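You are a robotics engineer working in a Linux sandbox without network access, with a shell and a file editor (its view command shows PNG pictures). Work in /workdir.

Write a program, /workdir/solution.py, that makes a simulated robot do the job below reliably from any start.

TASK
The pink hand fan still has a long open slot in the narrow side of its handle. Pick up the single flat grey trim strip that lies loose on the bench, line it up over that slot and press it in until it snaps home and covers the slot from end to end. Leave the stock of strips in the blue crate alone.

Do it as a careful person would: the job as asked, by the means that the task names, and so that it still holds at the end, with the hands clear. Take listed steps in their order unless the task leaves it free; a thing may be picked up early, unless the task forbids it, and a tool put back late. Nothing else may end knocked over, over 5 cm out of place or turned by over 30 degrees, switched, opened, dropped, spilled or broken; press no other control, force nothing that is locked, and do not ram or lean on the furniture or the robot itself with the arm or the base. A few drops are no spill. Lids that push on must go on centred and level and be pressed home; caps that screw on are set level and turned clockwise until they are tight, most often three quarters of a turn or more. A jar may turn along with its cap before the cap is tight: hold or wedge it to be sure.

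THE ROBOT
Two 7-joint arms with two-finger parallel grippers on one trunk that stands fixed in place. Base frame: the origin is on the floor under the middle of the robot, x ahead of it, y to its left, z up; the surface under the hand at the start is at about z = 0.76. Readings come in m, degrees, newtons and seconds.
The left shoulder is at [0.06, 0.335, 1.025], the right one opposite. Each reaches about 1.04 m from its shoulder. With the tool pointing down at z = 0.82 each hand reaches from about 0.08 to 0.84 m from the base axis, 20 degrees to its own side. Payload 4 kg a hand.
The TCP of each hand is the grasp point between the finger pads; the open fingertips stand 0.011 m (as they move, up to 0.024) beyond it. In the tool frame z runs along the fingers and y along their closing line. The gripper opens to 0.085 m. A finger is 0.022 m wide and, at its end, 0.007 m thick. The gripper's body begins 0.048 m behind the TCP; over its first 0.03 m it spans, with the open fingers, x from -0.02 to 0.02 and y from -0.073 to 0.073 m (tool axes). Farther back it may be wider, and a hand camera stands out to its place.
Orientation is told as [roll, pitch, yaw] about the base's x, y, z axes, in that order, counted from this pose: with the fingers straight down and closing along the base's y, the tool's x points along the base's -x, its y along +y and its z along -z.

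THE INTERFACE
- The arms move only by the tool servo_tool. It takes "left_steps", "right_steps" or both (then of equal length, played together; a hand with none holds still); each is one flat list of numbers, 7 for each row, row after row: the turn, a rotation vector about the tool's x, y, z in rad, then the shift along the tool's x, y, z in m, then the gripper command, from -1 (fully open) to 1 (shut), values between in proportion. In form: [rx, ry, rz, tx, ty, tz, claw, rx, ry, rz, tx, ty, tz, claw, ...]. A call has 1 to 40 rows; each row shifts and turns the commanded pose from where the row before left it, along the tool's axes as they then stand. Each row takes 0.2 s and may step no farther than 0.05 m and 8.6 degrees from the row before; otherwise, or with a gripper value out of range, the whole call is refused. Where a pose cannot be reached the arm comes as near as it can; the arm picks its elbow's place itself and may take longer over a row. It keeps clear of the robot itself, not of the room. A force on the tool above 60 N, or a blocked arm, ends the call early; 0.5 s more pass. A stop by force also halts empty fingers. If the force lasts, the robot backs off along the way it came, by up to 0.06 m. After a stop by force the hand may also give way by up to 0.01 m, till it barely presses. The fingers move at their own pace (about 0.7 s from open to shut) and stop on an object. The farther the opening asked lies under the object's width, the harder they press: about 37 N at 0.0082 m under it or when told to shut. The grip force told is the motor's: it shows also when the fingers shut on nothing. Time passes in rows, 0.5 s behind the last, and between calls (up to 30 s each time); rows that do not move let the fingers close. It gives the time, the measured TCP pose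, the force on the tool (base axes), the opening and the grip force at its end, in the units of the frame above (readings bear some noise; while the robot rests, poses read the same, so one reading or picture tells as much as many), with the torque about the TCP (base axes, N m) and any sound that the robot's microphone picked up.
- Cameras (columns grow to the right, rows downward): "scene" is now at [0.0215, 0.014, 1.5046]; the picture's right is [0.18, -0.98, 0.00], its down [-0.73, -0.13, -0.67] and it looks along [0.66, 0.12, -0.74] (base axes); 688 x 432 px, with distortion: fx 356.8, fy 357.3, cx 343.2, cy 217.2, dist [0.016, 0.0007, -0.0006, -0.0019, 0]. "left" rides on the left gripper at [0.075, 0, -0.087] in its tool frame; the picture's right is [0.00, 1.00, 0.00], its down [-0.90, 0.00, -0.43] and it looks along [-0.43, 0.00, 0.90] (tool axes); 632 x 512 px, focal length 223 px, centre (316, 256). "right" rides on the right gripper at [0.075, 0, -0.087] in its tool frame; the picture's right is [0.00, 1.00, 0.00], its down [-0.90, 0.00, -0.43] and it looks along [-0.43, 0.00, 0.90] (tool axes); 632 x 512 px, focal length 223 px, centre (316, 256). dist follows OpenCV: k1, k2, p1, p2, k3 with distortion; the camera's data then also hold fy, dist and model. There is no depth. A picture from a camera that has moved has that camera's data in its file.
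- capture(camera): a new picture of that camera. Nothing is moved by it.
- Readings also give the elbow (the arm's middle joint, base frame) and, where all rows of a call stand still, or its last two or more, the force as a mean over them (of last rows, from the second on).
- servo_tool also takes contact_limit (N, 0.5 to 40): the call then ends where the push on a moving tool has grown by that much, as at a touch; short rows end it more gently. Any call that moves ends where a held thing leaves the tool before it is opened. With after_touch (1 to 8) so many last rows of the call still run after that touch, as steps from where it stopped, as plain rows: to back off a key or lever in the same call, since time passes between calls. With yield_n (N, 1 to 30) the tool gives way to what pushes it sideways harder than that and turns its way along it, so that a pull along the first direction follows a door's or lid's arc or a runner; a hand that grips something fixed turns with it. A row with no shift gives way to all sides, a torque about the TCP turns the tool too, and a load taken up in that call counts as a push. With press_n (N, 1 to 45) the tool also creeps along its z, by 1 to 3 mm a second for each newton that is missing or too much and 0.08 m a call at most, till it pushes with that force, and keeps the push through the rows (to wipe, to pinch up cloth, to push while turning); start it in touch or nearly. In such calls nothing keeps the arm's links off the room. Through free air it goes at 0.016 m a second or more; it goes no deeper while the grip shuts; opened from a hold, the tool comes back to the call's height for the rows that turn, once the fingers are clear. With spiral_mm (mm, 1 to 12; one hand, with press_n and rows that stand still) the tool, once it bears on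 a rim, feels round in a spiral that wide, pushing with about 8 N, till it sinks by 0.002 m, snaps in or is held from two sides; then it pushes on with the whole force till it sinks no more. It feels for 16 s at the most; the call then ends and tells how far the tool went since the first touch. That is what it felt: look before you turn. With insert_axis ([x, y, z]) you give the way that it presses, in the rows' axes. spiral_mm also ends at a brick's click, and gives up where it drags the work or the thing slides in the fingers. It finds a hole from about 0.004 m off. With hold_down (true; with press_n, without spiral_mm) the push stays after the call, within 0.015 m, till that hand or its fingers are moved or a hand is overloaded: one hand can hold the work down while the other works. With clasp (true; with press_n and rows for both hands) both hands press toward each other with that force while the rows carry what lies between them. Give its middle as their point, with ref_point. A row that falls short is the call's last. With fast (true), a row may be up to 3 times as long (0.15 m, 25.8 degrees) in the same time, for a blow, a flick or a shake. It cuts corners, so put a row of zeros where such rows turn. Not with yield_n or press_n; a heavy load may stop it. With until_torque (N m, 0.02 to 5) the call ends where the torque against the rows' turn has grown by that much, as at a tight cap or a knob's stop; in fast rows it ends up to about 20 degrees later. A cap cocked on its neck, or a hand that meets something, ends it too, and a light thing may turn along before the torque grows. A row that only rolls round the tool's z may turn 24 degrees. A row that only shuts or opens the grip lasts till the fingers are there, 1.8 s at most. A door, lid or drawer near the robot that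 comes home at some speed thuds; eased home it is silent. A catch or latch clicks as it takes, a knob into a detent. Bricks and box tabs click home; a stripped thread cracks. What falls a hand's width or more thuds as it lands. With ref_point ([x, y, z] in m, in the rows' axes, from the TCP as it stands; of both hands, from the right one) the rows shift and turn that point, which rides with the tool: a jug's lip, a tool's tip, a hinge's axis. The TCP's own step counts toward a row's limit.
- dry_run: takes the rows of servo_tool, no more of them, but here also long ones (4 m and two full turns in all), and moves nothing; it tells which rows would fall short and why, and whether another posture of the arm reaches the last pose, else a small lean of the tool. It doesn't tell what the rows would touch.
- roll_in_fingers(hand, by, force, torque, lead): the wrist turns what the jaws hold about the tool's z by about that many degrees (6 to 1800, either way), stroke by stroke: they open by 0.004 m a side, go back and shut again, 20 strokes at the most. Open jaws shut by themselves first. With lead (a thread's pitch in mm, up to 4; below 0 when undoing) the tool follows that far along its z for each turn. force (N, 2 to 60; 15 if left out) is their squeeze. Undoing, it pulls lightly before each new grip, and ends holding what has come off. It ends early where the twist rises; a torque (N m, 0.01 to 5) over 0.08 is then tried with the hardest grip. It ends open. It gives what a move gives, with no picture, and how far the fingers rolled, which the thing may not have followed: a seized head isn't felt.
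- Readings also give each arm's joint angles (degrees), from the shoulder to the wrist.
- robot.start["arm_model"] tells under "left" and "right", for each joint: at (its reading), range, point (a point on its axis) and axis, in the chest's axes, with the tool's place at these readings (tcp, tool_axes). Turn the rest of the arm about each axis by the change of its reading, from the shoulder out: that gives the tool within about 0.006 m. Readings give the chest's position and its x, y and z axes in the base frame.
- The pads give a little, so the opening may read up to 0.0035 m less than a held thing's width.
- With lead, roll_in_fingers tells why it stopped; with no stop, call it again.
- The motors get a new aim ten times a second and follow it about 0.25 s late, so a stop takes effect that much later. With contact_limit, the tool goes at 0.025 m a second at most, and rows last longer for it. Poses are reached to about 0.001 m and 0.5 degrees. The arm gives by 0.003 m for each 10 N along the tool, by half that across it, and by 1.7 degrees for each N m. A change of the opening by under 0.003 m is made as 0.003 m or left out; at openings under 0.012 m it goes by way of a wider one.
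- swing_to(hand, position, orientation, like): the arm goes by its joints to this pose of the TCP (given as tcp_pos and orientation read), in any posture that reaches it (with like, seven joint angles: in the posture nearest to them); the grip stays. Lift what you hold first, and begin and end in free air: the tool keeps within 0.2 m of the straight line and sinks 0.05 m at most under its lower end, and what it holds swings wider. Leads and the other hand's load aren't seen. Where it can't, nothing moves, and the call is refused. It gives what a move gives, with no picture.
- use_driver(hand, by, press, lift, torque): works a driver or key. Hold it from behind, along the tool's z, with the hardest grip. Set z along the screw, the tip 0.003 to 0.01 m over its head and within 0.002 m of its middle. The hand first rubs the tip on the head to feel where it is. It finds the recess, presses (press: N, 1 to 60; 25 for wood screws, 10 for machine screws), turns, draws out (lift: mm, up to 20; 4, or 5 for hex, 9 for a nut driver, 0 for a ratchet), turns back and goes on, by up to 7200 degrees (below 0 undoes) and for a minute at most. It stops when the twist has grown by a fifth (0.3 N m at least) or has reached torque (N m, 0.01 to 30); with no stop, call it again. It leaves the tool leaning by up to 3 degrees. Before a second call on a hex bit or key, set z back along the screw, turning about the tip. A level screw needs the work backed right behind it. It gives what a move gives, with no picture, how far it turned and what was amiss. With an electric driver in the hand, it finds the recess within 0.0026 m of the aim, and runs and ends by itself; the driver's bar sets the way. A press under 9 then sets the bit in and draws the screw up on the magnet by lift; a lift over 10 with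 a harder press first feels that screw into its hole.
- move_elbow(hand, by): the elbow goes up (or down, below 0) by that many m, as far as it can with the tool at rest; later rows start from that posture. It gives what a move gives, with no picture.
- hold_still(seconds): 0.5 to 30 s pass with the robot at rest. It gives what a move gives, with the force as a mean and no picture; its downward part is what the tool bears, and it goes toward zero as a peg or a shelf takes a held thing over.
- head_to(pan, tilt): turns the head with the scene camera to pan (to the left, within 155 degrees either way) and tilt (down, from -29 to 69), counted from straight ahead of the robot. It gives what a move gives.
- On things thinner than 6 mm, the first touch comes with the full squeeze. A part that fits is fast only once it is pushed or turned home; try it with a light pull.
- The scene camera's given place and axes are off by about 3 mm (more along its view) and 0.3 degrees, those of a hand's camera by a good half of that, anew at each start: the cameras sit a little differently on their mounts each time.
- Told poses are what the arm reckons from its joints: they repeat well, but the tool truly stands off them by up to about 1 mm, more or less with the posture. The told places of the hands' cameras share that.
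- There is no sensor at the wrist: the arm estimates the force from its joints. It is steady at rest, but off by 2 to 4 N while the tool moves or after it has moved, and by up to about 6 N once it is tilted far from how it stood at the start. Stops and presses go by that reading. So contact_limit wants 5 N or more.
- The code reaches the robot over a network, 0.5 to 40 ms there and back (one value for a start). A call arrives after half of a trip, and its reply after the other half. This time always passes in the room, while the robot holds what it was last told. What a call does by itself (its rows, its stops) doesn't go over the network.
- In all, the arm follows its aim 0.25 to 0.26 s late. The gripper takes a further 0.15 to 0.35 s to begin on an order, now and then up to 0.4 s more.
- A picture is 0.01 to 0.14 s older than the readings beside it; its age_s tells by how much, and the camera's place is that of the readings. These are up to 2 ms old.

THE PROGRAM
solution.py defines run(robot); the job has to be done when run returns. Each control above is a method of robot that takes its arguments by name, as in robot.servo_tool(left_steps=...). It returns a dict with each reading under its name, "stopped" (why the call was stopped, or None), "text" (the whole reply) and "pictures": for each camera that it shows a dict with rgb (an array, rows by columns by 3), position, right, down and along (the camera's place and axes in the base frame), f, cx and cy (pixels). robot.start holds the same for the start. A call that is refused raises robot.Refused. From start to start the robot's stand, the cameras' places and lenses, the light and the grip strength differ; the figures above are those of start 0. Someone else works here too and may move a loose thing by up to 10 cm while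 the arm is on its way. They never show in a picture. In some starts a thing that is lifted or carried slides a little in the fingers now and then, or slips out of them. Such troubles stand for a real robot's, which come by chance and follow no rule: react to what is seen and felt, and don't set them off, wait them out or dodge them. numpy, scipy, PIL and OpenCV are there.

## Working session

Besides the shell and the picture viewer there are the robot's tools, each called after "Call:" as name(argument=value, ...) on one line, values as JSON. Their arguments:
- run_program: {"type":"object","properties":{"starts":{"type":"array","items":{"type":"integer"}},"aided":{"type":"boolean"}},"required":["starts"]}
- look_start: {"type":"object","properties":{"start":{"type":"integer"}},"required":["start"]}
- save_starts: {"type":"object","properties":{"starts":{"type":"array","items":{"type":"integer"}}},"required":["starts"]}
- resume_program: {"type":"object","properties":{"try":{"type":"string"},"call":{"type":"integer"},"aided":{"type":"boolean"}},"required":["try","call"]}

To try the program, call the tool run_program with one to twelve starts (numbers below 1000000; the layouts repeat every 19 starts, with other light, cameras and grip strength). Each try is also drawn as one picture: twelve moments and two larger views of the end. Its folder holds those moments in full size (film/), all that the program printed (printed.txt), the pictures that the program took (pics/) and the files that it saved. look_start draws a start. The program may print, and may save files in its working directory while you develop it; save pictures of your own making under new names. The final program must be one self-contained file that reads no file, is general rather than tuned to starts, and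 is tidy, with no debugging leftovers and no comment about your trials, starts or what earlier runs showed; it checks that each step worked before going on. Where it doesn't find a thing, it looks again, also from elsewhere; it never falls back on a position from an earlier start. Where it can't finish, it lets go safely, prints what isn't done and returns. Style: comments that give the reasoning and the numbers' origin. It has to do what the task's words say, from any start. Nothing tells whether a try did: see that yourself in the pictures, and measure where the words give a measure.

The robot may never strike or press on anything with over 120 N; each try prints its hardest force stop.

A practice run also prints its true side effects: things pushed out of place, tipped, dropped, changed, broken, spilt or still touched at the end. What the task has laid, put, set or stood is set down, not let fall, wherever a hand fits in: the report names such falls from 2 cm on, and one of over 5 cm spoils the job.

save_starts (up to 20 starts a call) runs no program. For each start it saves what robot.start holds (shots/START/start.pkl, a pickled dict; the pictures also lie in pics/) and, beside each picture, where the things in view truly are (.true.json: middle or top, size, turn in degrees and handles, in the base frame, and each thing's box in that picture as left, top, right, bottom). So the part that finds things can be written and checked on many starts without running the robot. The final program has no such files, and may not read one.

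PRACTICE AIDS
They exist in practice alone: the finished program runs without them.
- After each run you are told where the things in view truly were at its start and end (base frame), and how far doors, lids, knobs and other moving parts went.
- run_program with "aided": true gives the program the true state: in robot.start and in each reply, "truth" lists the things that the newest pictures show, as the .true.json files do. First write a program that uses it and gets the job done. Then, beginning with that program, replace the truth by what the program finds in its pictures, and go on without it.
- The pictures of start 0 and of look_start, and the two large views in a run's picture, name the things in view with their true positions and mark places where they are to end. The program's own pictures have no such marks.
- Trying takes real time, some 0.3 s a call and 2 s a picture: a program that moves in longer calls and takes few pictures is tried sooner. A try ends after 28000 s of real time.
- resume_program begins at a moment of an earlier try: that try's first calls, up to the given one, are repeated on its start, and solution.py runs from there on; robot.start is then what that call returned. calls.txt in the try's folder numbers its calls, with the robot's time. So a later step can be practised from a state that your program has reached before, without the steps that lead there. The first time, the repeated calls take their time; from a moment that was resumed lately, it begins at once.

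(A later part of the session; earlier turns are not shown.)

View /tmp/sc0.png

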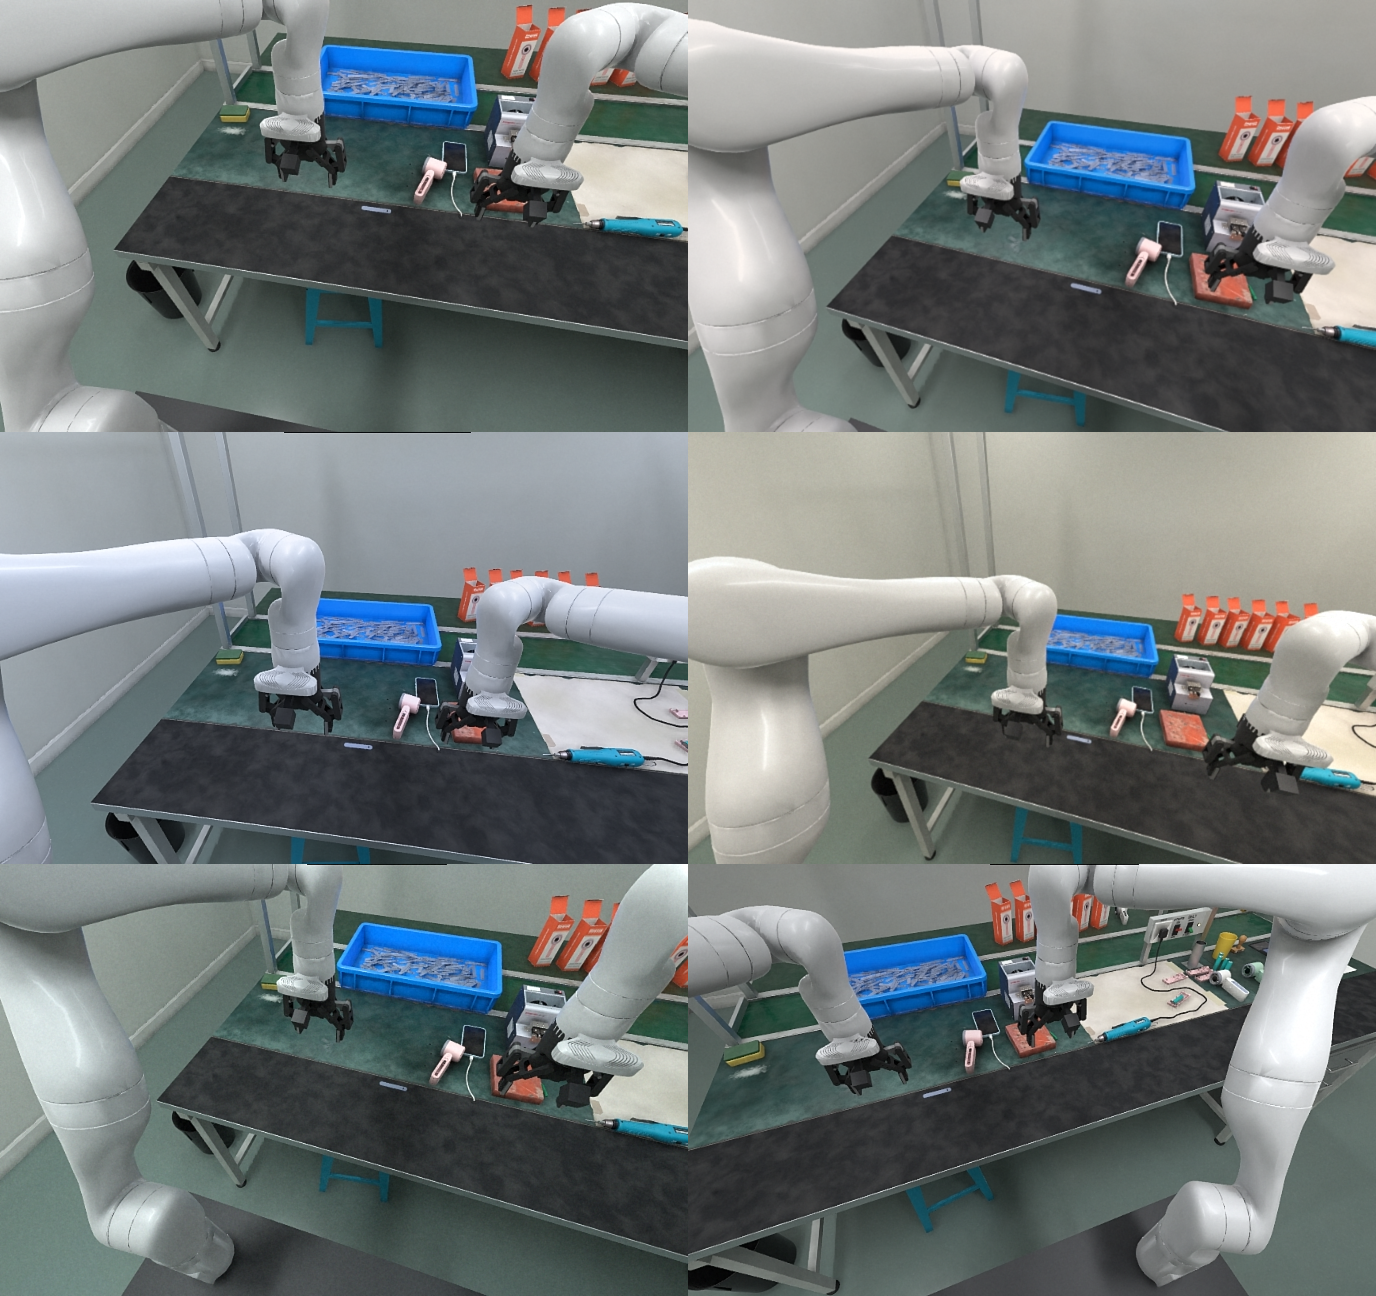

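View /tmp/z.png

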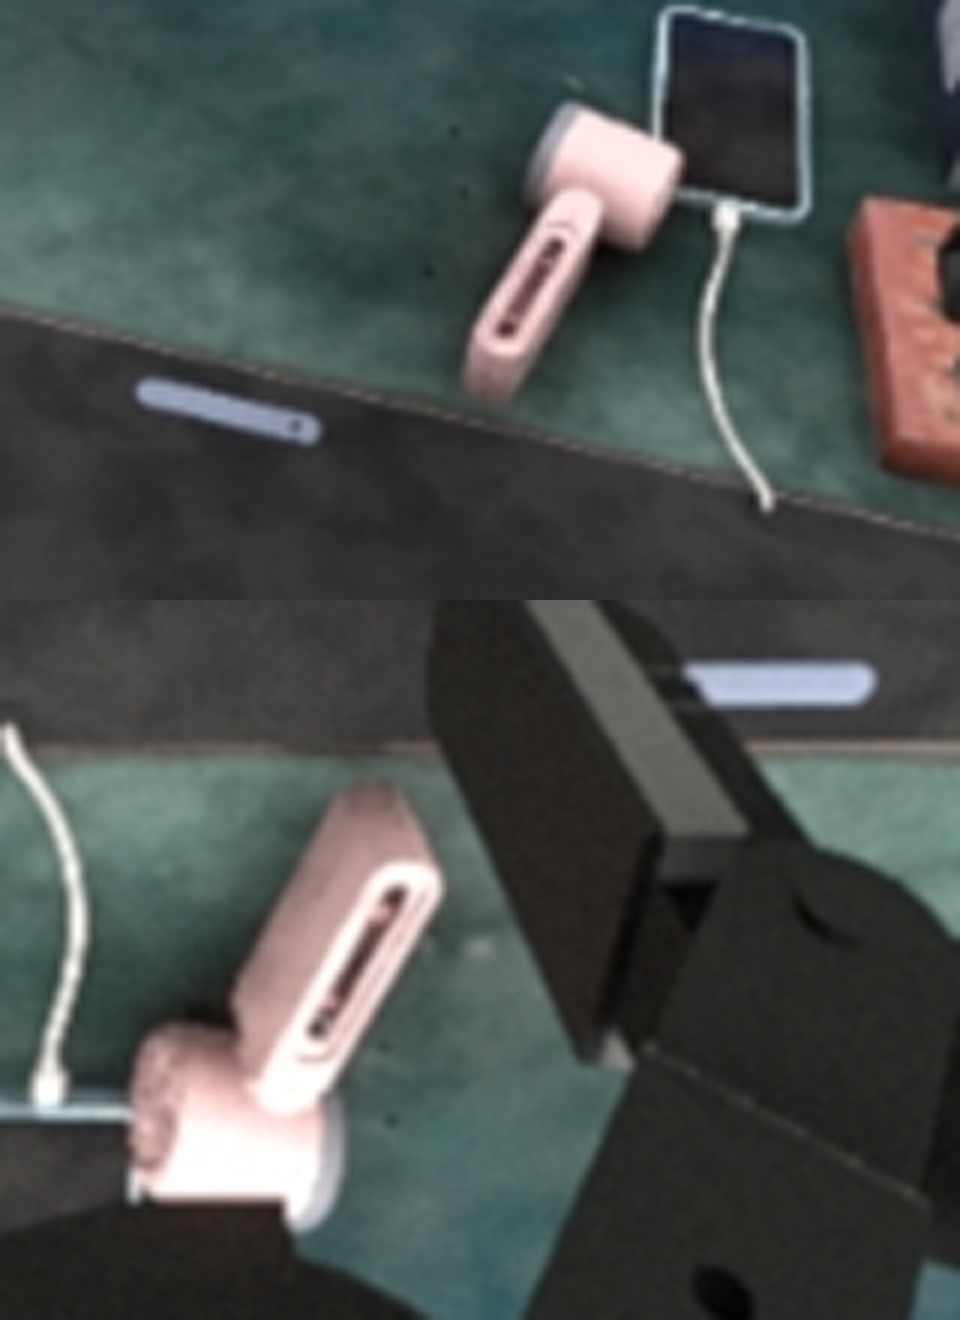

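```bash
mkdir -p /workdir/dev; cd /workdir; cat > dev/base.py <<'EOF'
import numpy as np, cv2, pickle
from scipy.spatial.transform import Rotation as Rot
R0=np.diag([-1.,1.,-1.])
def pose(r,h):
    return np.array(r[h+'_tcp_pos'],float), Rot.from_euler('xyz',r[h+'_orientation'],degrees=True).as_matrix()@R0
def toolR(yaw,lean=0.,roll=0.):
    # lean>0: fingers point forward (along yaw dir)
    return Rot.from_euler('ZYX',[yaw,-lean,roll],degrees=True).as_matrix()@R0
def rows_to(p0,R0_,p1,R1,g,step=0.045,ang=8.0,nmin=1):
    rv=Rot.from_matrix(R0_.T@R1).as_rotvec()
    n=max(nmin,int(np.ceil(np.linalg.norm(p1-p0)/step)),int(np.ceil(np.degrees(np.linalg.norm(rv))/ang)))
    rows=[];R=R0_
    for i in range(n):
        rows.append(list(rv/n)+list(R.T@(p1-p0)/n)+[g])
        R=R@Rot.from_rotvec(rv/n).as_matrix()
    return rows
class Bot:
    def __init__(s,robot):
        s.robot=robot; s.r=robot.start; s.g={'left':-1,'right':-1}; s.log=[]
    def call(s,h,rows,**kw):
        for i in range(0,len(rows),40):
            s.r=s.robot.servo_tool(**{h+'_steps':[float(x) for r in rows[i:i+40] for x in r]},**kw)
        return s.r
    def move(s,h,p,R,g=None,step=0.045,**kw):
        if g is not None: s.g[h]=g
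        p0,R0_=pose(s.r,h)
        r=s.call(h,rows_to(p0,R0_,np.array(p,float),R,s.g[h],step),**kw)
        p2,R2=pose(r,h)
        print('move',h,'t',r['t'],'err mm',np.round((p2-p)*1000,1),'deg',np.round(np.degrees(Rot.from_matrix(R2@R.T).as_rotvec()),2),'stop',r['stopped'],'F',r[h+'_wrist_force'],'w',r[h+'_grip_width'],r[h+'_grasp_force'],'q',r[h+'_joint angles'],list(r.get('pictures',{})))
        return r
    def cap(s,c,tag=''):
        r=s.robot.capture(camera=c)
        s.log.append((tag,c,r['pictures'][c],{k:v for k,v in s.r.items() if k not in('pictures','arm_model')},r.get('truth')))
        return r['pictures'][c]
    def save(s,name='log.pkl'):
        pickle.dump(s.log,open(name,'wb'))
EOF
cat dev/base.py > solution.py; cat >> solution.py <<'EOF'
def run(robot):
    b=Bot(robot)
    T={t['name']:t for t in robot.start['truth']} if isinstance(robot.start['truth'],list) else {t['name']:t for t in robot.start['truth']['things']}
    fan=np.array(T['screwless hand fan']['centre']); st=np.array(T['trim strip']['centre'])
    p,R=pose(b.r,'left'); b.move('left',[0.35,0.4,1.05],R)
    print(b.r['text'])
    r=robot.capture(camera='scene'); print(r['text'], r.keys())
    d=np.array([np.cos(np.radians(-18)),np.sin(np.radians(-18)),0])
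    top=fan+[0,0,0.02]
    for back,up,lean in [(0.0,0.12,0),(0.0,0.06,0),(0.0,0.03,0),(0.0,0.03,20),(-0.04,0.04,0),(-0.06,0.06,-20)]:
        b.move('right',top-d*back+[0,0,up],toolR(-18,lean)); b.cap('right')
    b.move('right',top+[0,0,0.05],toolR(-90,0)); b.cap('right')
    b.move('right',top+[0,0,0.05],toolR(-18,0)); 
    b.move('right',top+[0,0,0.05],toolR(72,0)); b.cap('right')
    b.move('right',st+[0,0,0.1],toolR(90,0)); b.cap('right')
    b.move('right',st+[0,0,0.03],toolR(90,0)); b.cap('right')
    b.move('right',st+[0,0,0.03],toolR(90,20)); b.cap('right')
    b.move('right',st+[0,0,0.04],toolR(90,20),g=0.5); b.cap('right')
    b.move('right',st+[0,0,0.04],toolR(90,20),g=1); b.cap('right')
    b.save()
EOF
```

```text
(no output)
```

Call:
run_program(starts=[1], aided=true)

```text
start 1: the program ran to its end; ended at 23 s after 29 calls; force stops 0; side effects: none; picture: runs/002_start1/film.png
truly, at the start (base frame, m): screwless hand fan middle [0.713, -0.079, 0.783], turned -18.0 degrees; charging cable middle [0.714, -0.17, 0.763]; trim strip middle [0.62, 0.05, 0.761], turned -90.0 degrees; red work block middle [0.75, -0.3, 0.775], turned -88.0 degrees; small screwdriver middle [0.791, -0.375, 0.764], turned -78.0 degrees; fan head middle [0.797, -0.106, 0.788], turned to 0.0 degrees (shut 0.0, open 80.0); driver bit middle [0.653, -0.511, 0.777], turned to -0.0 degrees (shut 0.0, open 360.0); charging plug middle [0.81, -0.171, 0.765], turned -91.0 degrees
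truly, at the end (base frame, m): screwless hand fan middle [0.713, -0.079, 0.783], turned -18.0 degrees; fan head middle [0.797, -0.106, 0.788], turned to 0.0 degrees (shut 0.0, open 80.0); charging cable middle [0.714, -0.17, 0.763]; trim strip middle [0.62, 0.05, 0.761], turned -90.0 degrees; charging plug middle [0.81, -0.171, 0.765], turned -91.0 degrees; phone middle [0.893, -0.174, 0.765], turned -91.0 degrees; red work block middle [0.75, -0.3, 0.775], turned -88.0 degrees; small screwdriver middle [0.791, -0.375, 0.764], turned -78.0 degrees; screw feeder middle [0.955, -0.341, 0.836], turned -90.0 degrees
truly, parts that move: fan head turns from 0 (shut) to 80 (open) degrees: 0 at the start, 0 to 0 on the way, 0 at the end; driver bit turns from 0 (shut) to 360 (open) degrees: -0 at the start, -0 to -0 on the way, -0 at the end; feeder drum turns from 0 (shut) to 360 (open) degrees: -0 at the start, -0 to -0 on the way, -0 at the end; fan button slides from 0 (shut) to 1 (open) mm: -0 at the start, -0 to -0 on the way, -0 at the end
ut the tool's z of: [60.0, -360.0]
chest position: [0.0001, -0.0002, 1.0248]
chest axes: [[1.0, 0.0, 0.0], [0.0, 1.0, 0.0], [0.0, 0.0, 1.0]]
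head pan, tilt: [17.2, 40.6]
taken dict_keys(['stopped', 'text', 'taken', 'truth', 'pictures'])
move right t 5.0 err mm [-0.6 -0.1  0.2] deg [ 0.19 -0.06  0.1 ] stop None F [-1.1, -0.7, 0.7] w 0.0853 0.1 q [16.8, 69.7, -43.5, 14.2, 40.8, 99.7, 135.4] []
move right t 5.9 err mm [0.1 0.  0.7] deg [0.03 0.1  0.  ] stop None F [-1.8, -0.9, 1.3] w 0.0853 0.1 q [13.6, 70.7, -43.2, 25.3, 40.2, 90.3, 131.4] []
move right t 6.8 err mm [ 0.4  0.2 -0.7] deg [-0.47 -0.16  0.1 ] stop None F [-1.7, -1.4, 0.6] w 0.0853 0.1 q [12.9, 71.8, -42.5, 29.3, 40.5, 86.0, 129.8] []
move right t 7.9 err mm [ 0.4 -1.   0.3] deg [ 0.18  0.26 -0.37] stop None F [-0.5, -0.9, 1.1] w 0.0853 0.0 q [11.7, 59.9, -36.5, 61.8, 54.1, 60.7, 106.6] []
move right t 9.4 err mm [-3.3  1.9 -0.4] deg [-0.27 -1.49  0.4 ] stop None F [-1.8, -0.8, 0.7] w 0.0853 0.0 q [17.2, 77.9, -42.6, 8.9, 42.6, 94.3, 139.2] []
move right t 10.1 err mm [-21.9   7.1 -20.3] deg [ -6.47 -20.08   0.3 ] stop None F [-0.9, -0.4, 0.2] w 0.0853 0.1 q [18.9, 79.8, -42.3, 2.7, 42.7, 97.3, 141.7] []
move right t 13.0 err mm [-0.1  0.5  0.8] deg [ 0.1  0.1 -0.1] stop None F [-1.2, -0.9, 0.9] w 0.0853 0.0 q [14.0, 70.0, -37.0, 27.3, 34.3, 87.7, 59.9] []
move right t 15.6 err mm [ 0.5 -0.2 -0.7] deg [ 0.32  0.   -0.1 ] stop None F [-1.6, 0.5, 1.2] w 0.0853 0.2 q [12.5, 71.3, -45.9, 27.7, 42.7, 88.6, 130.0] []
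move right t 18.3 err mm [-0.1 -0.9 -0.2] deg [  0.04   0.22 -39.  ] stop None F [-1.6, -0.7, 1.1] w 0.0853 0.0 q [10.1, 79.8, -90.4, 26.9, 85.6, 99.4, 175.6] []
move right t 19.0 err mm [  89.5 -126.2   -8.2] deg [  0.18  -0.1  -55.4 ] stop None F [-1.9, -0.8, 2.1] w 0.0853 0.0 q [9.8, 81.4, -97.8, 29.2, 92.6, 101.1, 175.2] []
move right t 19.7 err mm [  86.1 -122.9   59.5] deg [  0.23  -0.23 -54.2 ] stop None F [-0.8, -0.6, 0.4] w 0.0853 0.0 q [9.5, 81.6, -97.7, 30.9, 92.4, 100.9, 175.1] []
move right t 20.5 err mm [  79.4 -114.1   55.1] deg [-16.98   8.53 -49.76] stop None F [-1.8, -1.8, 0.9] w 0.0853 0.0 q [8.1, 82.8, -100.7, 35.8, 94.1, 100.4, 175.6] []
move right t 21.9 err mm [  76.2 -110.8   43.8] deg [-16.31   7.95 -48.31] stop None F [-0.6, -0.5, 1.3] w 0.0215 0.1 q [7.3, 83.6, -102.6, 38.5, 95.6, 100.4, 175.2] []
move right t 23.1 err mm [  73.6 -108.1   42.7] deg [-15.81   7.75 -47.1 ] stop None F [-0.8, -0.5, 1.2] w 0.0 30.5 q [6.8, 83.8, -102.7, 40.1, 95.3, 100.0, 175.4] []
```

```bash
cd /workdir; ls -R runs/002_start1 | head -70; head -c 2500 runs/002_start1/printed.txt; cat runs/002_start1/calls.txt | head; python3 -c "
import pickle,cv2,numpy as np
L=pickle.load(open('runs/002_start1/log.pkl','rb'))
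ims=[l[2]['rgb'][:,:,::-1] for l in L]
cv2.imwrite('/tmp/a.png',np.vstack([np.hstack([ims[0],ims[1]]),np.hstack([ims[2],ims[3]]),np.hstack([ims[6],ims[12]])]))
"
```

```text
runs/002_start1:
calls.txt
film
film.png
log.pkl
pics
printed.txt
solution.py

runs/002_start1/film:
00_0s.png
01_0s.png
02_3s.png
03_3s.png
04_8s.png
05_8s.png
06_13s.png
07_13s.png
08_18s.png
09_18s.png
10_23s.png
11_23s.png

runs/002_start1/pics:
000_left.json
000_left.png
000_right.json
000_right.png
000_scene.json
000_scene.png
002_scene.json
002_scene.png
004_right.json
004_right.png
006_right.json
006_right.png
008_right.json
008_right.png
011_right.json
011_right.png
013_right.json
013_right.png
015_right.json
015_right.png
018_right.json
018_right.png
022_right.json
022_right.png
024_right.json
024_right.png
026_right.json
026_right.png
028_right.json
028_right.png
030_right.json
030_right.png
032_right.json
032_right.png
move left t 2.7 err mm [-0.5  0.4 -0.4] deg [ 0.  -0.1  0. ] stop None F [1.0, -1.3, 0.0] w 0.0853 0.1 q [-91.8, 15.1, -92.7, 105.1, 15.5, 75.9, 175.2] []
t: 2.7
left_tcp_pos: [0.3495, 0.4004, 1.0496]
left_orientation: [-0.1, -0.2, 0.0]
left_wrist_force: [1.0, -1.3, 0.0]
left_ft_torque: [0.2, 0.14, -0.03]
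left_grip_width: 0.0853
left_grasp_force: 0.1
left_joint angles: [-91.8, 15.1, -92.7, 105.1, 15.5, 75.9, 175.2]
left_elbow: [0.0449, 0.4329, 1.4332]
right_tcp_pos: [0.4933, -0.2287, 1.0213]
right_orientation: [0.0, 0.0, -0.1]
right_wrist_force: [-0.9, -0.5, 0.2]
right_ft_torque: [0.11, -0.25, -0.02]
right_grip_width: 0.0853
right_grasp_force: 0.1
right_joint angles: [-25.1, 33.1, -64.0, 85.2, 29.9, 80.3, 139.7]
right_elbow: [0.2599, -0.4331, 1.3809]
left joints allow a turn about the tool's z of: [60.0, -360.0]
chest position: [0.0001, -0.0002, 1.0248]
chest axes: [[1.0, 0.0, 0.0], [0.0, 1.0, 0.0], [0.0, 0.0, 1.0]]
head pan, tilt: [17.2, 40.6]
taken dict_keys(['stopped', 'text', 'taken', 'truth', 'pictures'])
move right t 5.0 err mm [-0.6 -0.1  0.2] deg [ 0.19 -0.06  0.1 ] stop None F [-1.1, -0.7, 0.7] w 0.0853 0.1 q [16.8, 69.7, -43.5, 14.2, 40.8, 99.7, 135.4] []
move right t 5.9 err mm [0.1 0.  0.7] deg [0.03 0.1  0.  ] stop None F [-1.8, -0.9, 1.3] w 0.0853 0.1 q [13.6, 70.7, -43.2, 25.3, 40.2, 90.3, 131.4] []
move right t 6.8 err mm [ 0.4  0.2 -0.7] deg [-0.47 -0.16  0.1 ] stop None F [-1.7, -1.4, 0.6] w 0.0853 0.1 q [12.9, 71.8, -42.5, 29.3, 40.5, 86.0, 129.8] []
move right t 7.9 err mm [ 0.4 -1.   0.3] deg [ 0.18  0.26 -0.37] stop None F [-0.5, -0.9, 1.1] w 0.0853 0.0 q [11.7, 59.9, -36.5, 61.8, 54.1, 60.7, 106.6] []
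move right t 9.4 err mm [-3.3  1.9 -0.4] deg [-0.27 -1.49  0.4 ] stop None F [-1.8, -0.8, 0.7] w 0.0853 0.0 q [17.2, 77.9, -42.6, 8.9, 42.6, 94.3, 139.2] []
move right t 10.1 err mm [-21.9   7.1 -20.3] deg [ -6.47 -20.08   0.3 ] stop None F [-0.9, -0.4, 0.2] w 0.0853 0.1 q [18.9, 79.8, -42.3, 2.7, 42.7, 97.3, 141.7] []
move right t 13.0 err mm [-0.1  0.5  0.8] deg [ 0.1  0.1 -0.1] stop None F [-1.2, -0.9, 0.9] w 0.0853 0.0 q [14.0, 70.0, -37.0, 27.3, 34.3, 87.7, 59.9] []
move right t 15.6 err mm [ 0.5 -0.2 -0.7] deg [ 0.32  0.   -0.1 ] stop None F [-1.6, 0.5, 1.2] w 0.0853 0.2 q [12.5, 71.3, -45.9, 27.7, 42.7, 88.6, 130.0] []
move right t 18.3 err mm [-0.1 -0.9 -0.2] deg [  0.04   0.22 -39.  ] stop None F [-1.6, -0.7, 1.1] w 0.0853 0.0 q [10.1, 79.8, -90.4, 26.9, 85.6, 99.4, 175.6] []
move right t 19.0 err mm [  89.5 -126.2   -8.2] deg 1 2.7 s servo_tool
2 2.7 s capture
3 5.0 s servo_tool
4 5.0 s capture
5 5.9 s servo_tool
6 5.9 s capture
7 6.8 s servo_tool
8 6.8 s capture
9 7.9 s servo_tool
10 7.9 s capture
```

View /tmp/a.png

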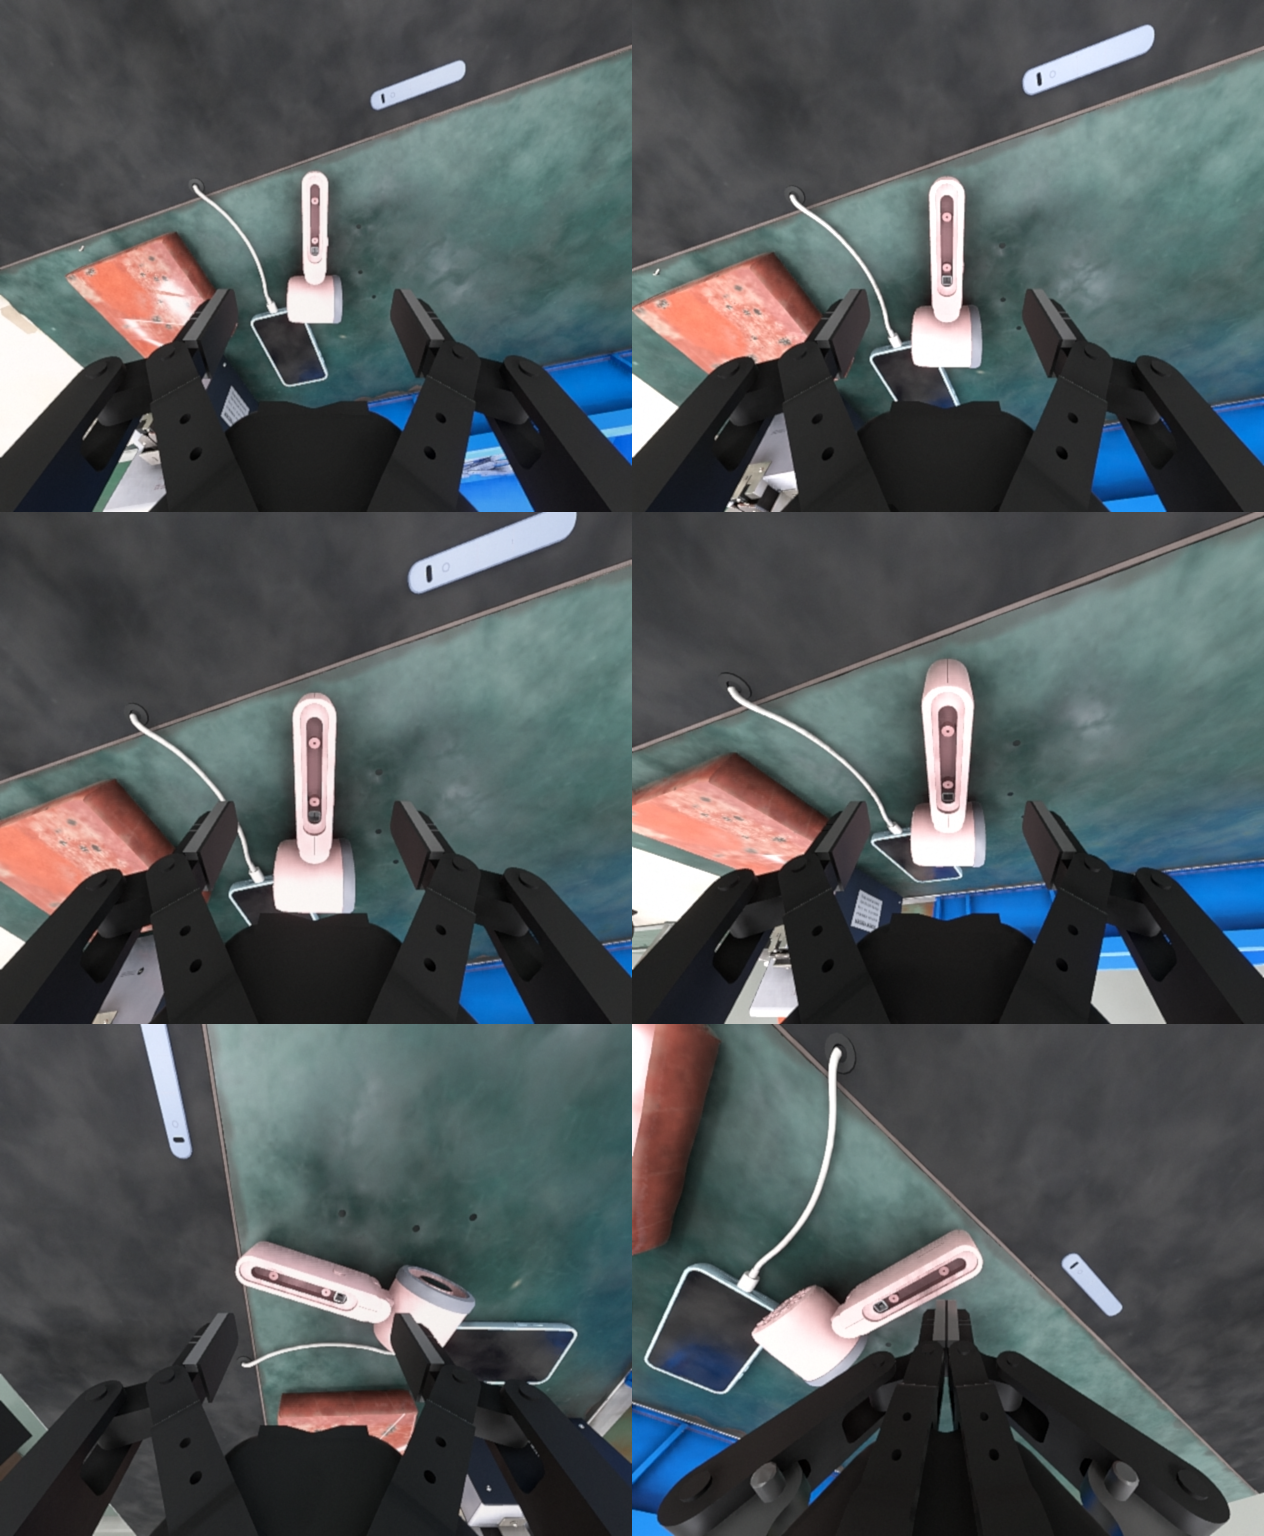

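```bash
cd /workdir; python3 -c "
import pickle,cv2,numpy as np
L=pickle.load(open('runs/002_start1/log.pkl','rb'))
ims=[l[2]['rgb'][:,:,::-1] for l in L]
z=lambda im,x0,y0,w,h,s: cv2.resize(im[y0:y0+h,x0:x0+w],None,fx=s,fy=s,interpolation=cv2.INTER_CUBIC)
a=np.hstack([z(ims[2],280,170,70,190,6),z(ims[3],280,140,70,190,6),z(ims[4],280,130,70,190,6)])
cv2.imwrite('/tmp/a.png',a)
cv2.imwrite('/tmp/b.png',np.vstack([z(ims[2],390,0,200,90,6),z(ims[6],220,210,200,110,6)]))
print(L[2][4])
"
```

```text
[{'name': 'screwless hand fan', 'centre': [0.713, -0.079, 0.783], 'size': [0.113, 0.024, 0.04], 'yaw': -18.0, 'tilt': 3, 'foot_top_z': [0.76, 0.806]}, {'name': 'fan head', 'centre': [0.797, -0.106, 0.788], 'handles': [[0.798, -0.106, 0.788]], 'moves': 'turns', 'axis': [0.05, -0.02, -1.0], 'pivot': [0.759, -0.093, 0.786], 'now': 0.0, 'shut_open': [0.0, 80.0]}, {'name': 'charging cable', 'centre': [0.714, -0.17, 0.763], 'corners': [[0.794, -0.171, 0.765], [0.794, -0.171, 0.765], [0.636, -0.188, 0.764], [0.636, -0.188, 0.764]], 'top_z': 0.767}, {'name': 'charging plug', 'centre': [0.81, -0.171, 0.765], 'size': [0.01, 0.006, 0.028], 'yaw': -91.0, 'tilt': 90, 'foot_top_z': [0.762, 0.768]}, {'name': 'trim strip', 'centre': [0.62, 0.05, 0.761], 'size': [0.085, 0.014, 0.002], 'yaw': -90.0, 'tilt': 0, 'foot_top_z': [0.76, 0.762]}, {'name': 'phone', 'centre': [0.893, -0.174, 0.765], 'size': [0.077, 0.01, 0.152], 'yaw': -91.0, 'tilt': 90, 'foot_top_z': [0.76, 0.77]}, {'name': 'red work block', 'centre': [0.75, -0.3, 0.775], 'size': [0.135, 0.151, 0.03], 'yaw': -88.0, 'tilt': 0, 'foot_top_z': [0.76, 0.79]}, {'name': 'small screwdriver', 'centre': [0.791, -0.375, 0.764], 'size': [0.01, 0.009, 0.155], 'yaw': -78.0, 'tilt': 90, 'foot_top_z': [0.76, 0.769]}, {'name': 'screw feeder', 'centre':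 [0.955, -0.341, 0.836], 'size': [0.126, 0.181, 0.152], 'yaw': -90.0, 'tilt': 0, 'foot_top_z': [0.76, 0.912]}, {'name': 'feeder drum', 'centre': [1.026, -0.341, 0.846], 'moves': 'turns', 'axis': [1.0, 0.0, 0.0], 'pivot': [1.026, -0.341, 0.846], 'now': -0.0, 'shut_open': [0.0, 360.0]}, {'name': 'driver bit', 'centre': [0.653, -0.511, 0.777], 'moves': 'turns', 'axis': [-0.08, 1.0, -0.01], 'pivot': [0.652, -0.506, 0.777], 'now': -0.0, 'shut_open': [0.0, 360.0]}]
```

View /tmp/a.png

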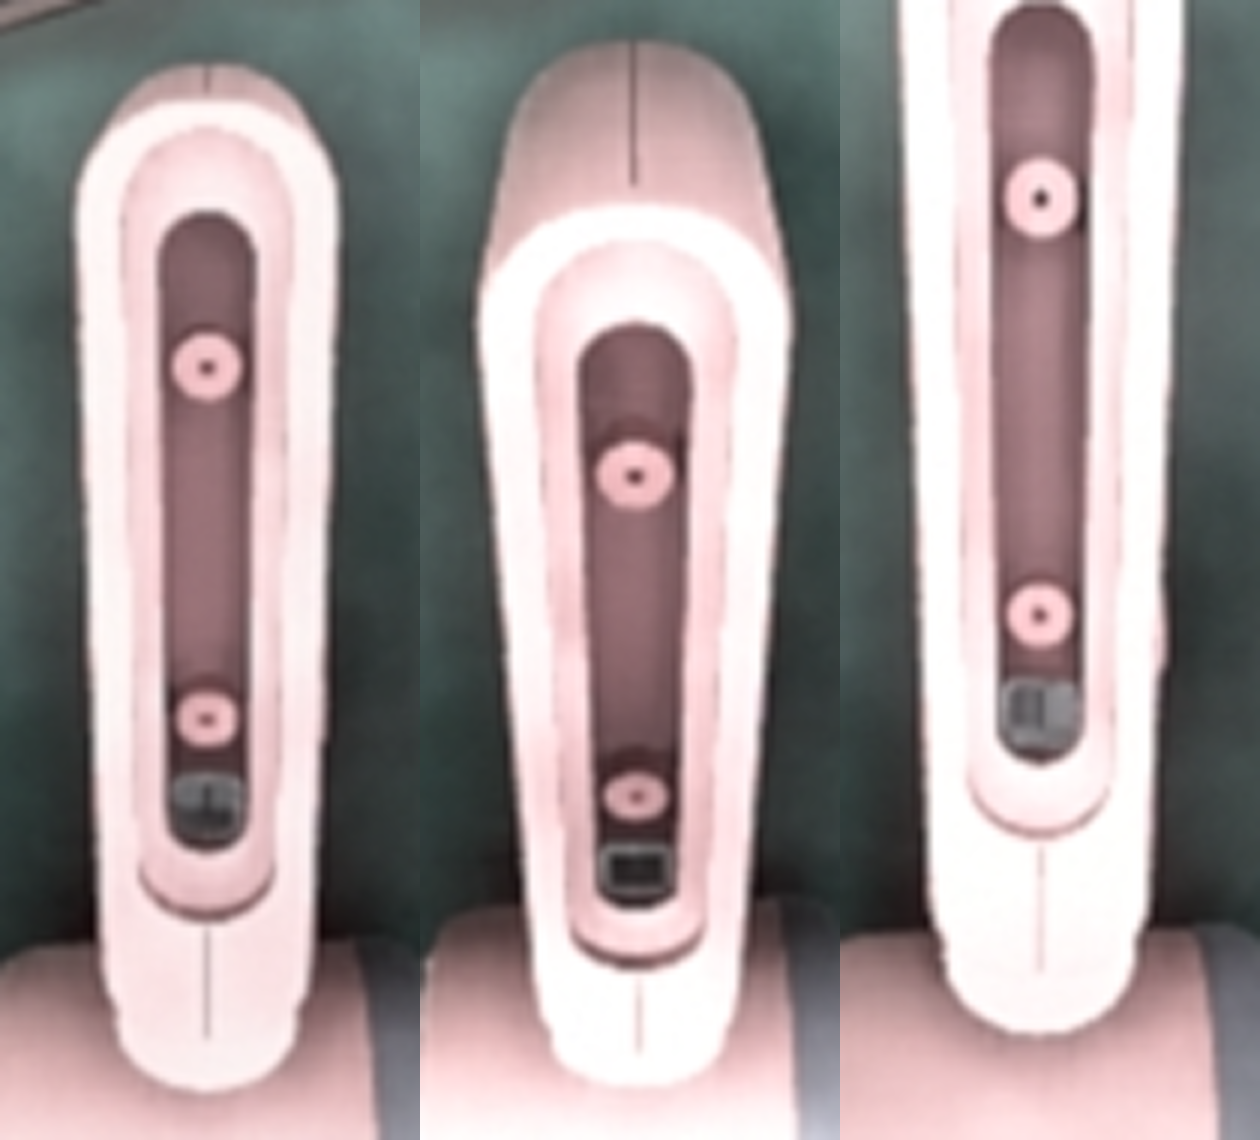

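View /tmp/b.png

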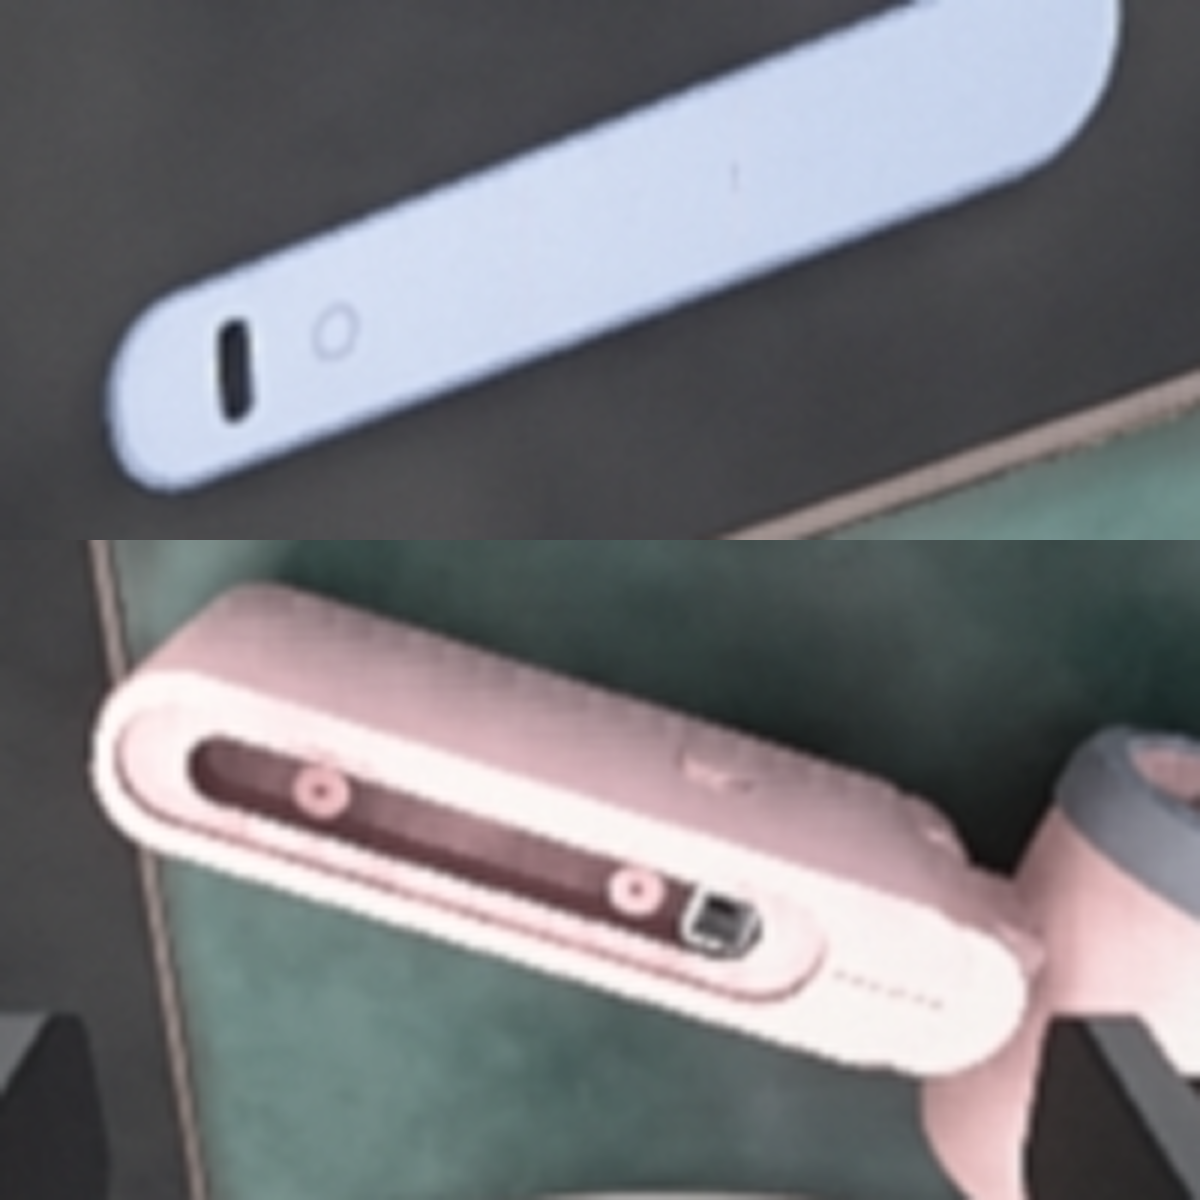

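```bash
cd /workdir; cat >> dev/base.py <<'EOF'
def TR(head,lean):
    l=np.radians(lean)
    M=np.array([[np.cos(l),0,np.sin(l)],[0,-1,0],[np.sin(l),0,-np.cos(l)]])
    return Rot.from_euler('z',head,degrees=True).as_matrix()@M
def truth(r):
    return {t['name']:t for t in r['truth']}
def brief(r,h):
    print('   ',r['t'],r['stopped'],r[h+'_tcp_pos'],r[h+'_orientation'],'F',r[h+'_wrist_force'],r[h+'_ft_torque'],'w',r[h+'_grip_width'],r[h+'_grasp_force'],{k:v for k,v in r.items() if k not in ('text','pictures','truth','stopped','t') and not k.startswith(('left','right','chest','head'))})
EOF
cat dev/base.py > solution.py; cat >> solution.py <<'EOF'
def run(robot):
    b=Bot(robot); h='left'
    T=truth(robot.start)
    fan=np.array(T['screwless hand fan']['centre']); st=np.array(T['trim strip']['centre'])
    p,R=pose(b.r,'right'); b.move('right',[0.40,-0.42,1.05],R)
    d=np.array([np.cos(np.radians(-18)),np.sin(np.radians(-18)),0]); s=np.array([-d[1],d[0],0]); up=np.array([0,0,1.])
    top=fan+[0,0,0.02]-0.01*d
    C=np.array([-0.011,0,0.024])
    def at(pt,head,lean,**kw):
        R=TR(head,lean); return b.move(h,pt-R@C,R,**kw)
    at(st+[-0.05,0,0.15],-90,20)
    at(top+[0,0,0.08],-18,32); b.cap(h,'fan')
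    for dd,ss,uu in [(0,0,0.02),(0,0.025,0.02),(0,-0.025,0.02),(-0.04,0,0.02),(-0.04,0,0.0),(-0.08,0,0.01)]:
        at(top+dd*d+ss*s+uu*up,-18,32); b.cap(h,'fan')
    at(top+[0,0,0.06],-18,32)
    at(st+[0,0,0.1],-90,32); b.cap(h,'strip')
    for o in ([0,0,0.03],[0.03,0,0.03],[-0.03,0,0.03],[0,0.04,0.02]):
        at(st+o,-90,32); b.cap(h,'strip')
    at(st+[0,0,0.008],-90,32,g=0.4); b.call(h,[[0]*6+[0.4]]*3); b.cap(h,'strip')
    r=at(st+[0,0,-0.006],-90,32,step=0.001,contact_limit=5); print(r['text'])
    b.cap(h,'touch')
    r=robot.hold_still(seconds=0.5); b.r=r; brief(r,h)
    b.save()
EOF
```

```text
(no output)
```

Call:
run_program(starts=[0], aided=true)

```text
start 0: the program ran to its end; ended at 32 s after 33 calls; force stops 0; side effects: none; picture: runs/003_start0/film.png
truly, at the start (base frame, m): screwless hand fan middle [0.813, -0.079, 0.783], turned -18.0 degrees; trim strip middle [0.72, 0.05, 0.761], turned -90.0 degrees; charging cable middle [0.814, -0.17, 0.763]; red work block middle [0.85, -0.3, 0.775], turned -88.0 degrees
truly, at the end (base frame, m): screwless hand fan middle [0.813, -0.079, 0.783], turned -18.0 degrees; trim strip middle [0.72, 0.05, 0.761], turned -90.0 degrees; fan button middle [0.832, -0.072, 0.784], slid to -0.0 (shut 0.0, open 0.001); fan head middle [0.897, -0.106, 0.788], turned to 0.0 degrees (shut 0.0, open 80.0); charging cable middle [0.814, -0.17, 0.763]; phone middle [0.993, -0.174, 0.765], turned -91.0 degrees; red work block middle [0.85, -0.3, 0.775], turned -88.0 degrees; plastic stool middle [0.78, 0.15, 0.226], turned -82.0 degrees
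truly, parts that move: fan head turns from 0 (shut) to 80 (open) degrees: 0 at the start, 0 to 0 on the way, 0 at the end; driver bit turns from 0 (shut) to 360 (open) degrees: -0 at the start, -0 to -0 on the way, -0 at the end; fan button slides from 0 (shut) to 1 (open) mm: -0 at the start, -0 to -0 on the way, -0 at the end
, 12.3, 68.6, -2.8, 26.8, -14.2] []
move left t 17.3 err mm [-0.6 -0.1 -1.4] deg [0.29 0.33 0.01] stop None F [0.7, 0.0, -0.6] w 0.0852 0.1 q [34.4, 63.5, 11.3, 37.9, -3.5, 48.2, -12.5] []
move left t 20.6 err mm [ 0.1  0.2 -0.7] deg [-0.4  -0.25  0.06] stop None F [-0.4, -0.3, -1.3] w 0.0852 0.0 q [-0.5, 63.8, -32.0, 44.6, -3.3, 67.4, 78.2] []
move left t 21.7 err mm [-0.6 -0.4  0.4] deg [-0.3  -0.08 -0.05] stop None F [1.0, 1.4, -2.9] w 0.0852 0.1 q [-0.9, 68.3, -31.7, 48.1, -2.8, 60.6, 81.0] []
move left t 22.5 err mm [ 0.4 -0.4 -0.5] deg [ 0.3   0.08 -0.05] stop None F [1.1, 0.2, -1.7] w 0.0852 0.0 q [2.1, 73.6, -30.5, 33.7, -2.2, 69.3, 80.7] []
move left t 23.5 err mm [0.3 1.  0.5] deg [ 0.3  -0.17  0.11] stop None F [0.7, 1.3, -0.8] w 0.0852 0.0 q [-2.6, 64.3, -32.1, 58.3, -3.0, 54.5, 80.7] []
move left t 24.5 err mm [-0.3 -0.3 -1.1] deg [-0.3  -0.08  0.05] stop None F [-0.1, -1.2, 0.4] w 0.0852 0.1 q [-5.0, 68.6, -32.3, 50.2, -2.6, 60.3, 84.4] []
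move left t 25.9 err mm [ 0.4 -0.1  1. ] deg [ 0.    0.17 -0.11] stop None F [1.0, 0.0, -0.5] w 0.0256 0.0 q [-0.7, 70.2, -31.5, 47.6, -2.4, 59.6, 81.7] []
move left t 30.9 err mm [0.7 0.1 4.6] deg [ 0.    0.17 -0.11] stop stopped in row 15 (left hand): the force on the tool changed by as much as was asked; the commanded pose now lies on the row's line, as far along as the tool got F [2.3, 0.5, 0.9] w 0.0256 0.1 q [-0.7, 71.1, -31.4, 47.6, -2.3, 58.9, 82.1] []
t: 30.9
left_tcp_pos: [0.7207, 0.0535, 0.7858]
left_orientation: [0.2, 32.0, 90.0]
left_wrist_force: [2.3, 0.5, 0.9]
left_ft_torque: [-0.23, 0.23, -0.26]
left_grip_width: 0.0256
left_grasp_force: 0.1
left_joint angles: [-0.7, 71.1, -31.4, 47.6, -2.3, 58.9, 82.1]
left_elbow: [0.4571, 0.341, 1.1639]
right_tcp_pos: [0.4, -0.4196, 1.0501]
right_orientation: [0.0, 0.0, 0.0]
right_wrist_force: [-0.2, -0.1, -0.5]
right_ft_torque: [0.02, -0.09, -0.09]
right_grip_width: 0.0852
right_grasp_force: 0.0
right_joint angles: [-69.6, 18.1, -71.1, 97.2, 17.5, 77.4, 175.4]
right_elbow: [0.0941, -0.4501, 1.4271]
left joints allow a turn about the tool's z of: [110.0, -280.0]
chest position: [0.0, 0.0, 1.0247]
chest axes: [[1.0, 0.0, 0.0], [0.0, 1.0, 0.0], [0.0, 0.0, 1.0]]
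head pan, tilt: [10.2, 48.1]
stopped in row 15 (left hand): the force on the tool changed by as much as was asked; the commanded pose now lies on the row's line, as far along as the tool got
    31.9 None [0.7208, 0.0534, 0.7858] [0.2, 32.0, 90.0] F [2.2, 0.5, 0.4] [-0.22, 0.24, -0.26] w 0.0256 0.0 {}
```

```bash
cd /workdir; cut -c1-220 runs/003_start0/printed.txt | head -12; python3 -c "
import pickle,cv2,numpy as np
L=pickle.load(open('runs/003_start0/log.pkl','rb'))
ims=[l[2]['rgb'][:,:,::-1] for l in L]
print(len(ims))
cv2.imwrite('/tmp/a.png',np.vstack([np.hstack([ims[0],ims[1]]),np.hstack([ims[2],ims[5]]),np.hstack([ims[8],ims[13]])]))
"
```

```text
move right t 1.8 err mm [0.  0.7 0. ] deg [ 0.1 -0.1  0. ] stop None F [-0.2, 1.6, 0.8] w 0.0852 0.0 q [-70.0, 18.0, -71.4, 97.3, 17.4, 77.1, 175.6] []
move left t 4.8 err mm [-0.6 -0.1 -0.1] deg [ 0.2   0.09 -0.23] stop None F [1.0, 2.6, -2.5] w 0.0852 0.0 q [8.7, 52.7, -20.1, 49.5, -2.8, 72.7, 70.6] []
move left t 7.5 err mm [1.2 0.5 0.5] deg [-0.19 -0.04  0.09] stop None F [0.1, 2.0, -0.7] w 0.0852 0.1 q [34.2, 62.3, 11.8, 36.7, -4.3, 49.9, -12.0] []
move left t 8.5 err mm [-0.6 -0.4 -0.1] deg [-0.22 -0.14 -0.01] stop None F [0.7, 1.2, 0.1] w 0.0852 0.0 q [34.8, 65.0, 11.6, 42.3, -4.2, 41.7, -12.5] []
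move left t 10.0 err mm [ 0.5  0.3 -0.6] deg [ 0.32 -0.11  0.01] stop None F [1.8, 0.5, -0.4] w 0.0852 0.1 q [32.6, 64.3, 10.8, 43.7, -4.2, 41.0, -10.1] []
move left t 11.9 err mm [0.8 0.3 1.6] deg [-0.24  0.08  0.04] stop None F [1.8, -0.4, -0.7] w 0.0852 0.0 q [36.5, 66.4, 12.3, 38.7, -3.9, 44.4, -14.7] []
move left t 13.7 err mm [-0.7 -0.8 -1.2] deg [0.3  0.11 0.06] stop None F [1.8, -0.8, 0.1] w 0.0852 0.0 q [36.9, 58.9, 11.9, 56.3, -3.2, 34.6, -13.3] []
move left t 15.2 err mm [0.1 0.4 1. ] deg [-0.27 -0.02  0.04] stop None F [1.3, 0.0, -0.8] w 0.0852 0.1 q [36.5, 59.9, 11.4, 57.6, -3.5, 31.7, -13.2] []
move left t 16.1 err mm [ 0.6 -0.1  0.5] deg [ 0.16 -0.05  0.01] stop None F [1.6, 0.6, 0.3] w 0.0852 0.1 q [38.8, 54.4, 12.3, 68.6, -2.8, 26.8, -14.2] []
move left t 17.3 err mm [-0.6 -0.1 -1.4] deg [0.29 0.33 0.01] stop None F [0.7, 0.0, -0.6] w 0.0852 0.1 q [34.4, 63.5, 11.3, 37.9, -3.5, 48.2, -12.5] []
move left t 20.6 err mm [ 0.1  0.2 -0.7] deg [-0.4  -0.25  0.06] stop None F [-0.4, -0.3, -1.3] w 0.0852 0.0 q [-0.5, 63.8, -32.0, 44.6, -3.3, 67.4, 78.2] []
move left t 21.7 err mm [-0.6 -0.4  0.4] deg [-0.3  -0.08 -0.05] stop None F [1.0, 1.4, -2.9] w 0.0852 0.1 q [-0.9, 68.3, -31.7, 48.1, -2.8, 60.6, 81.0] []
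14
```

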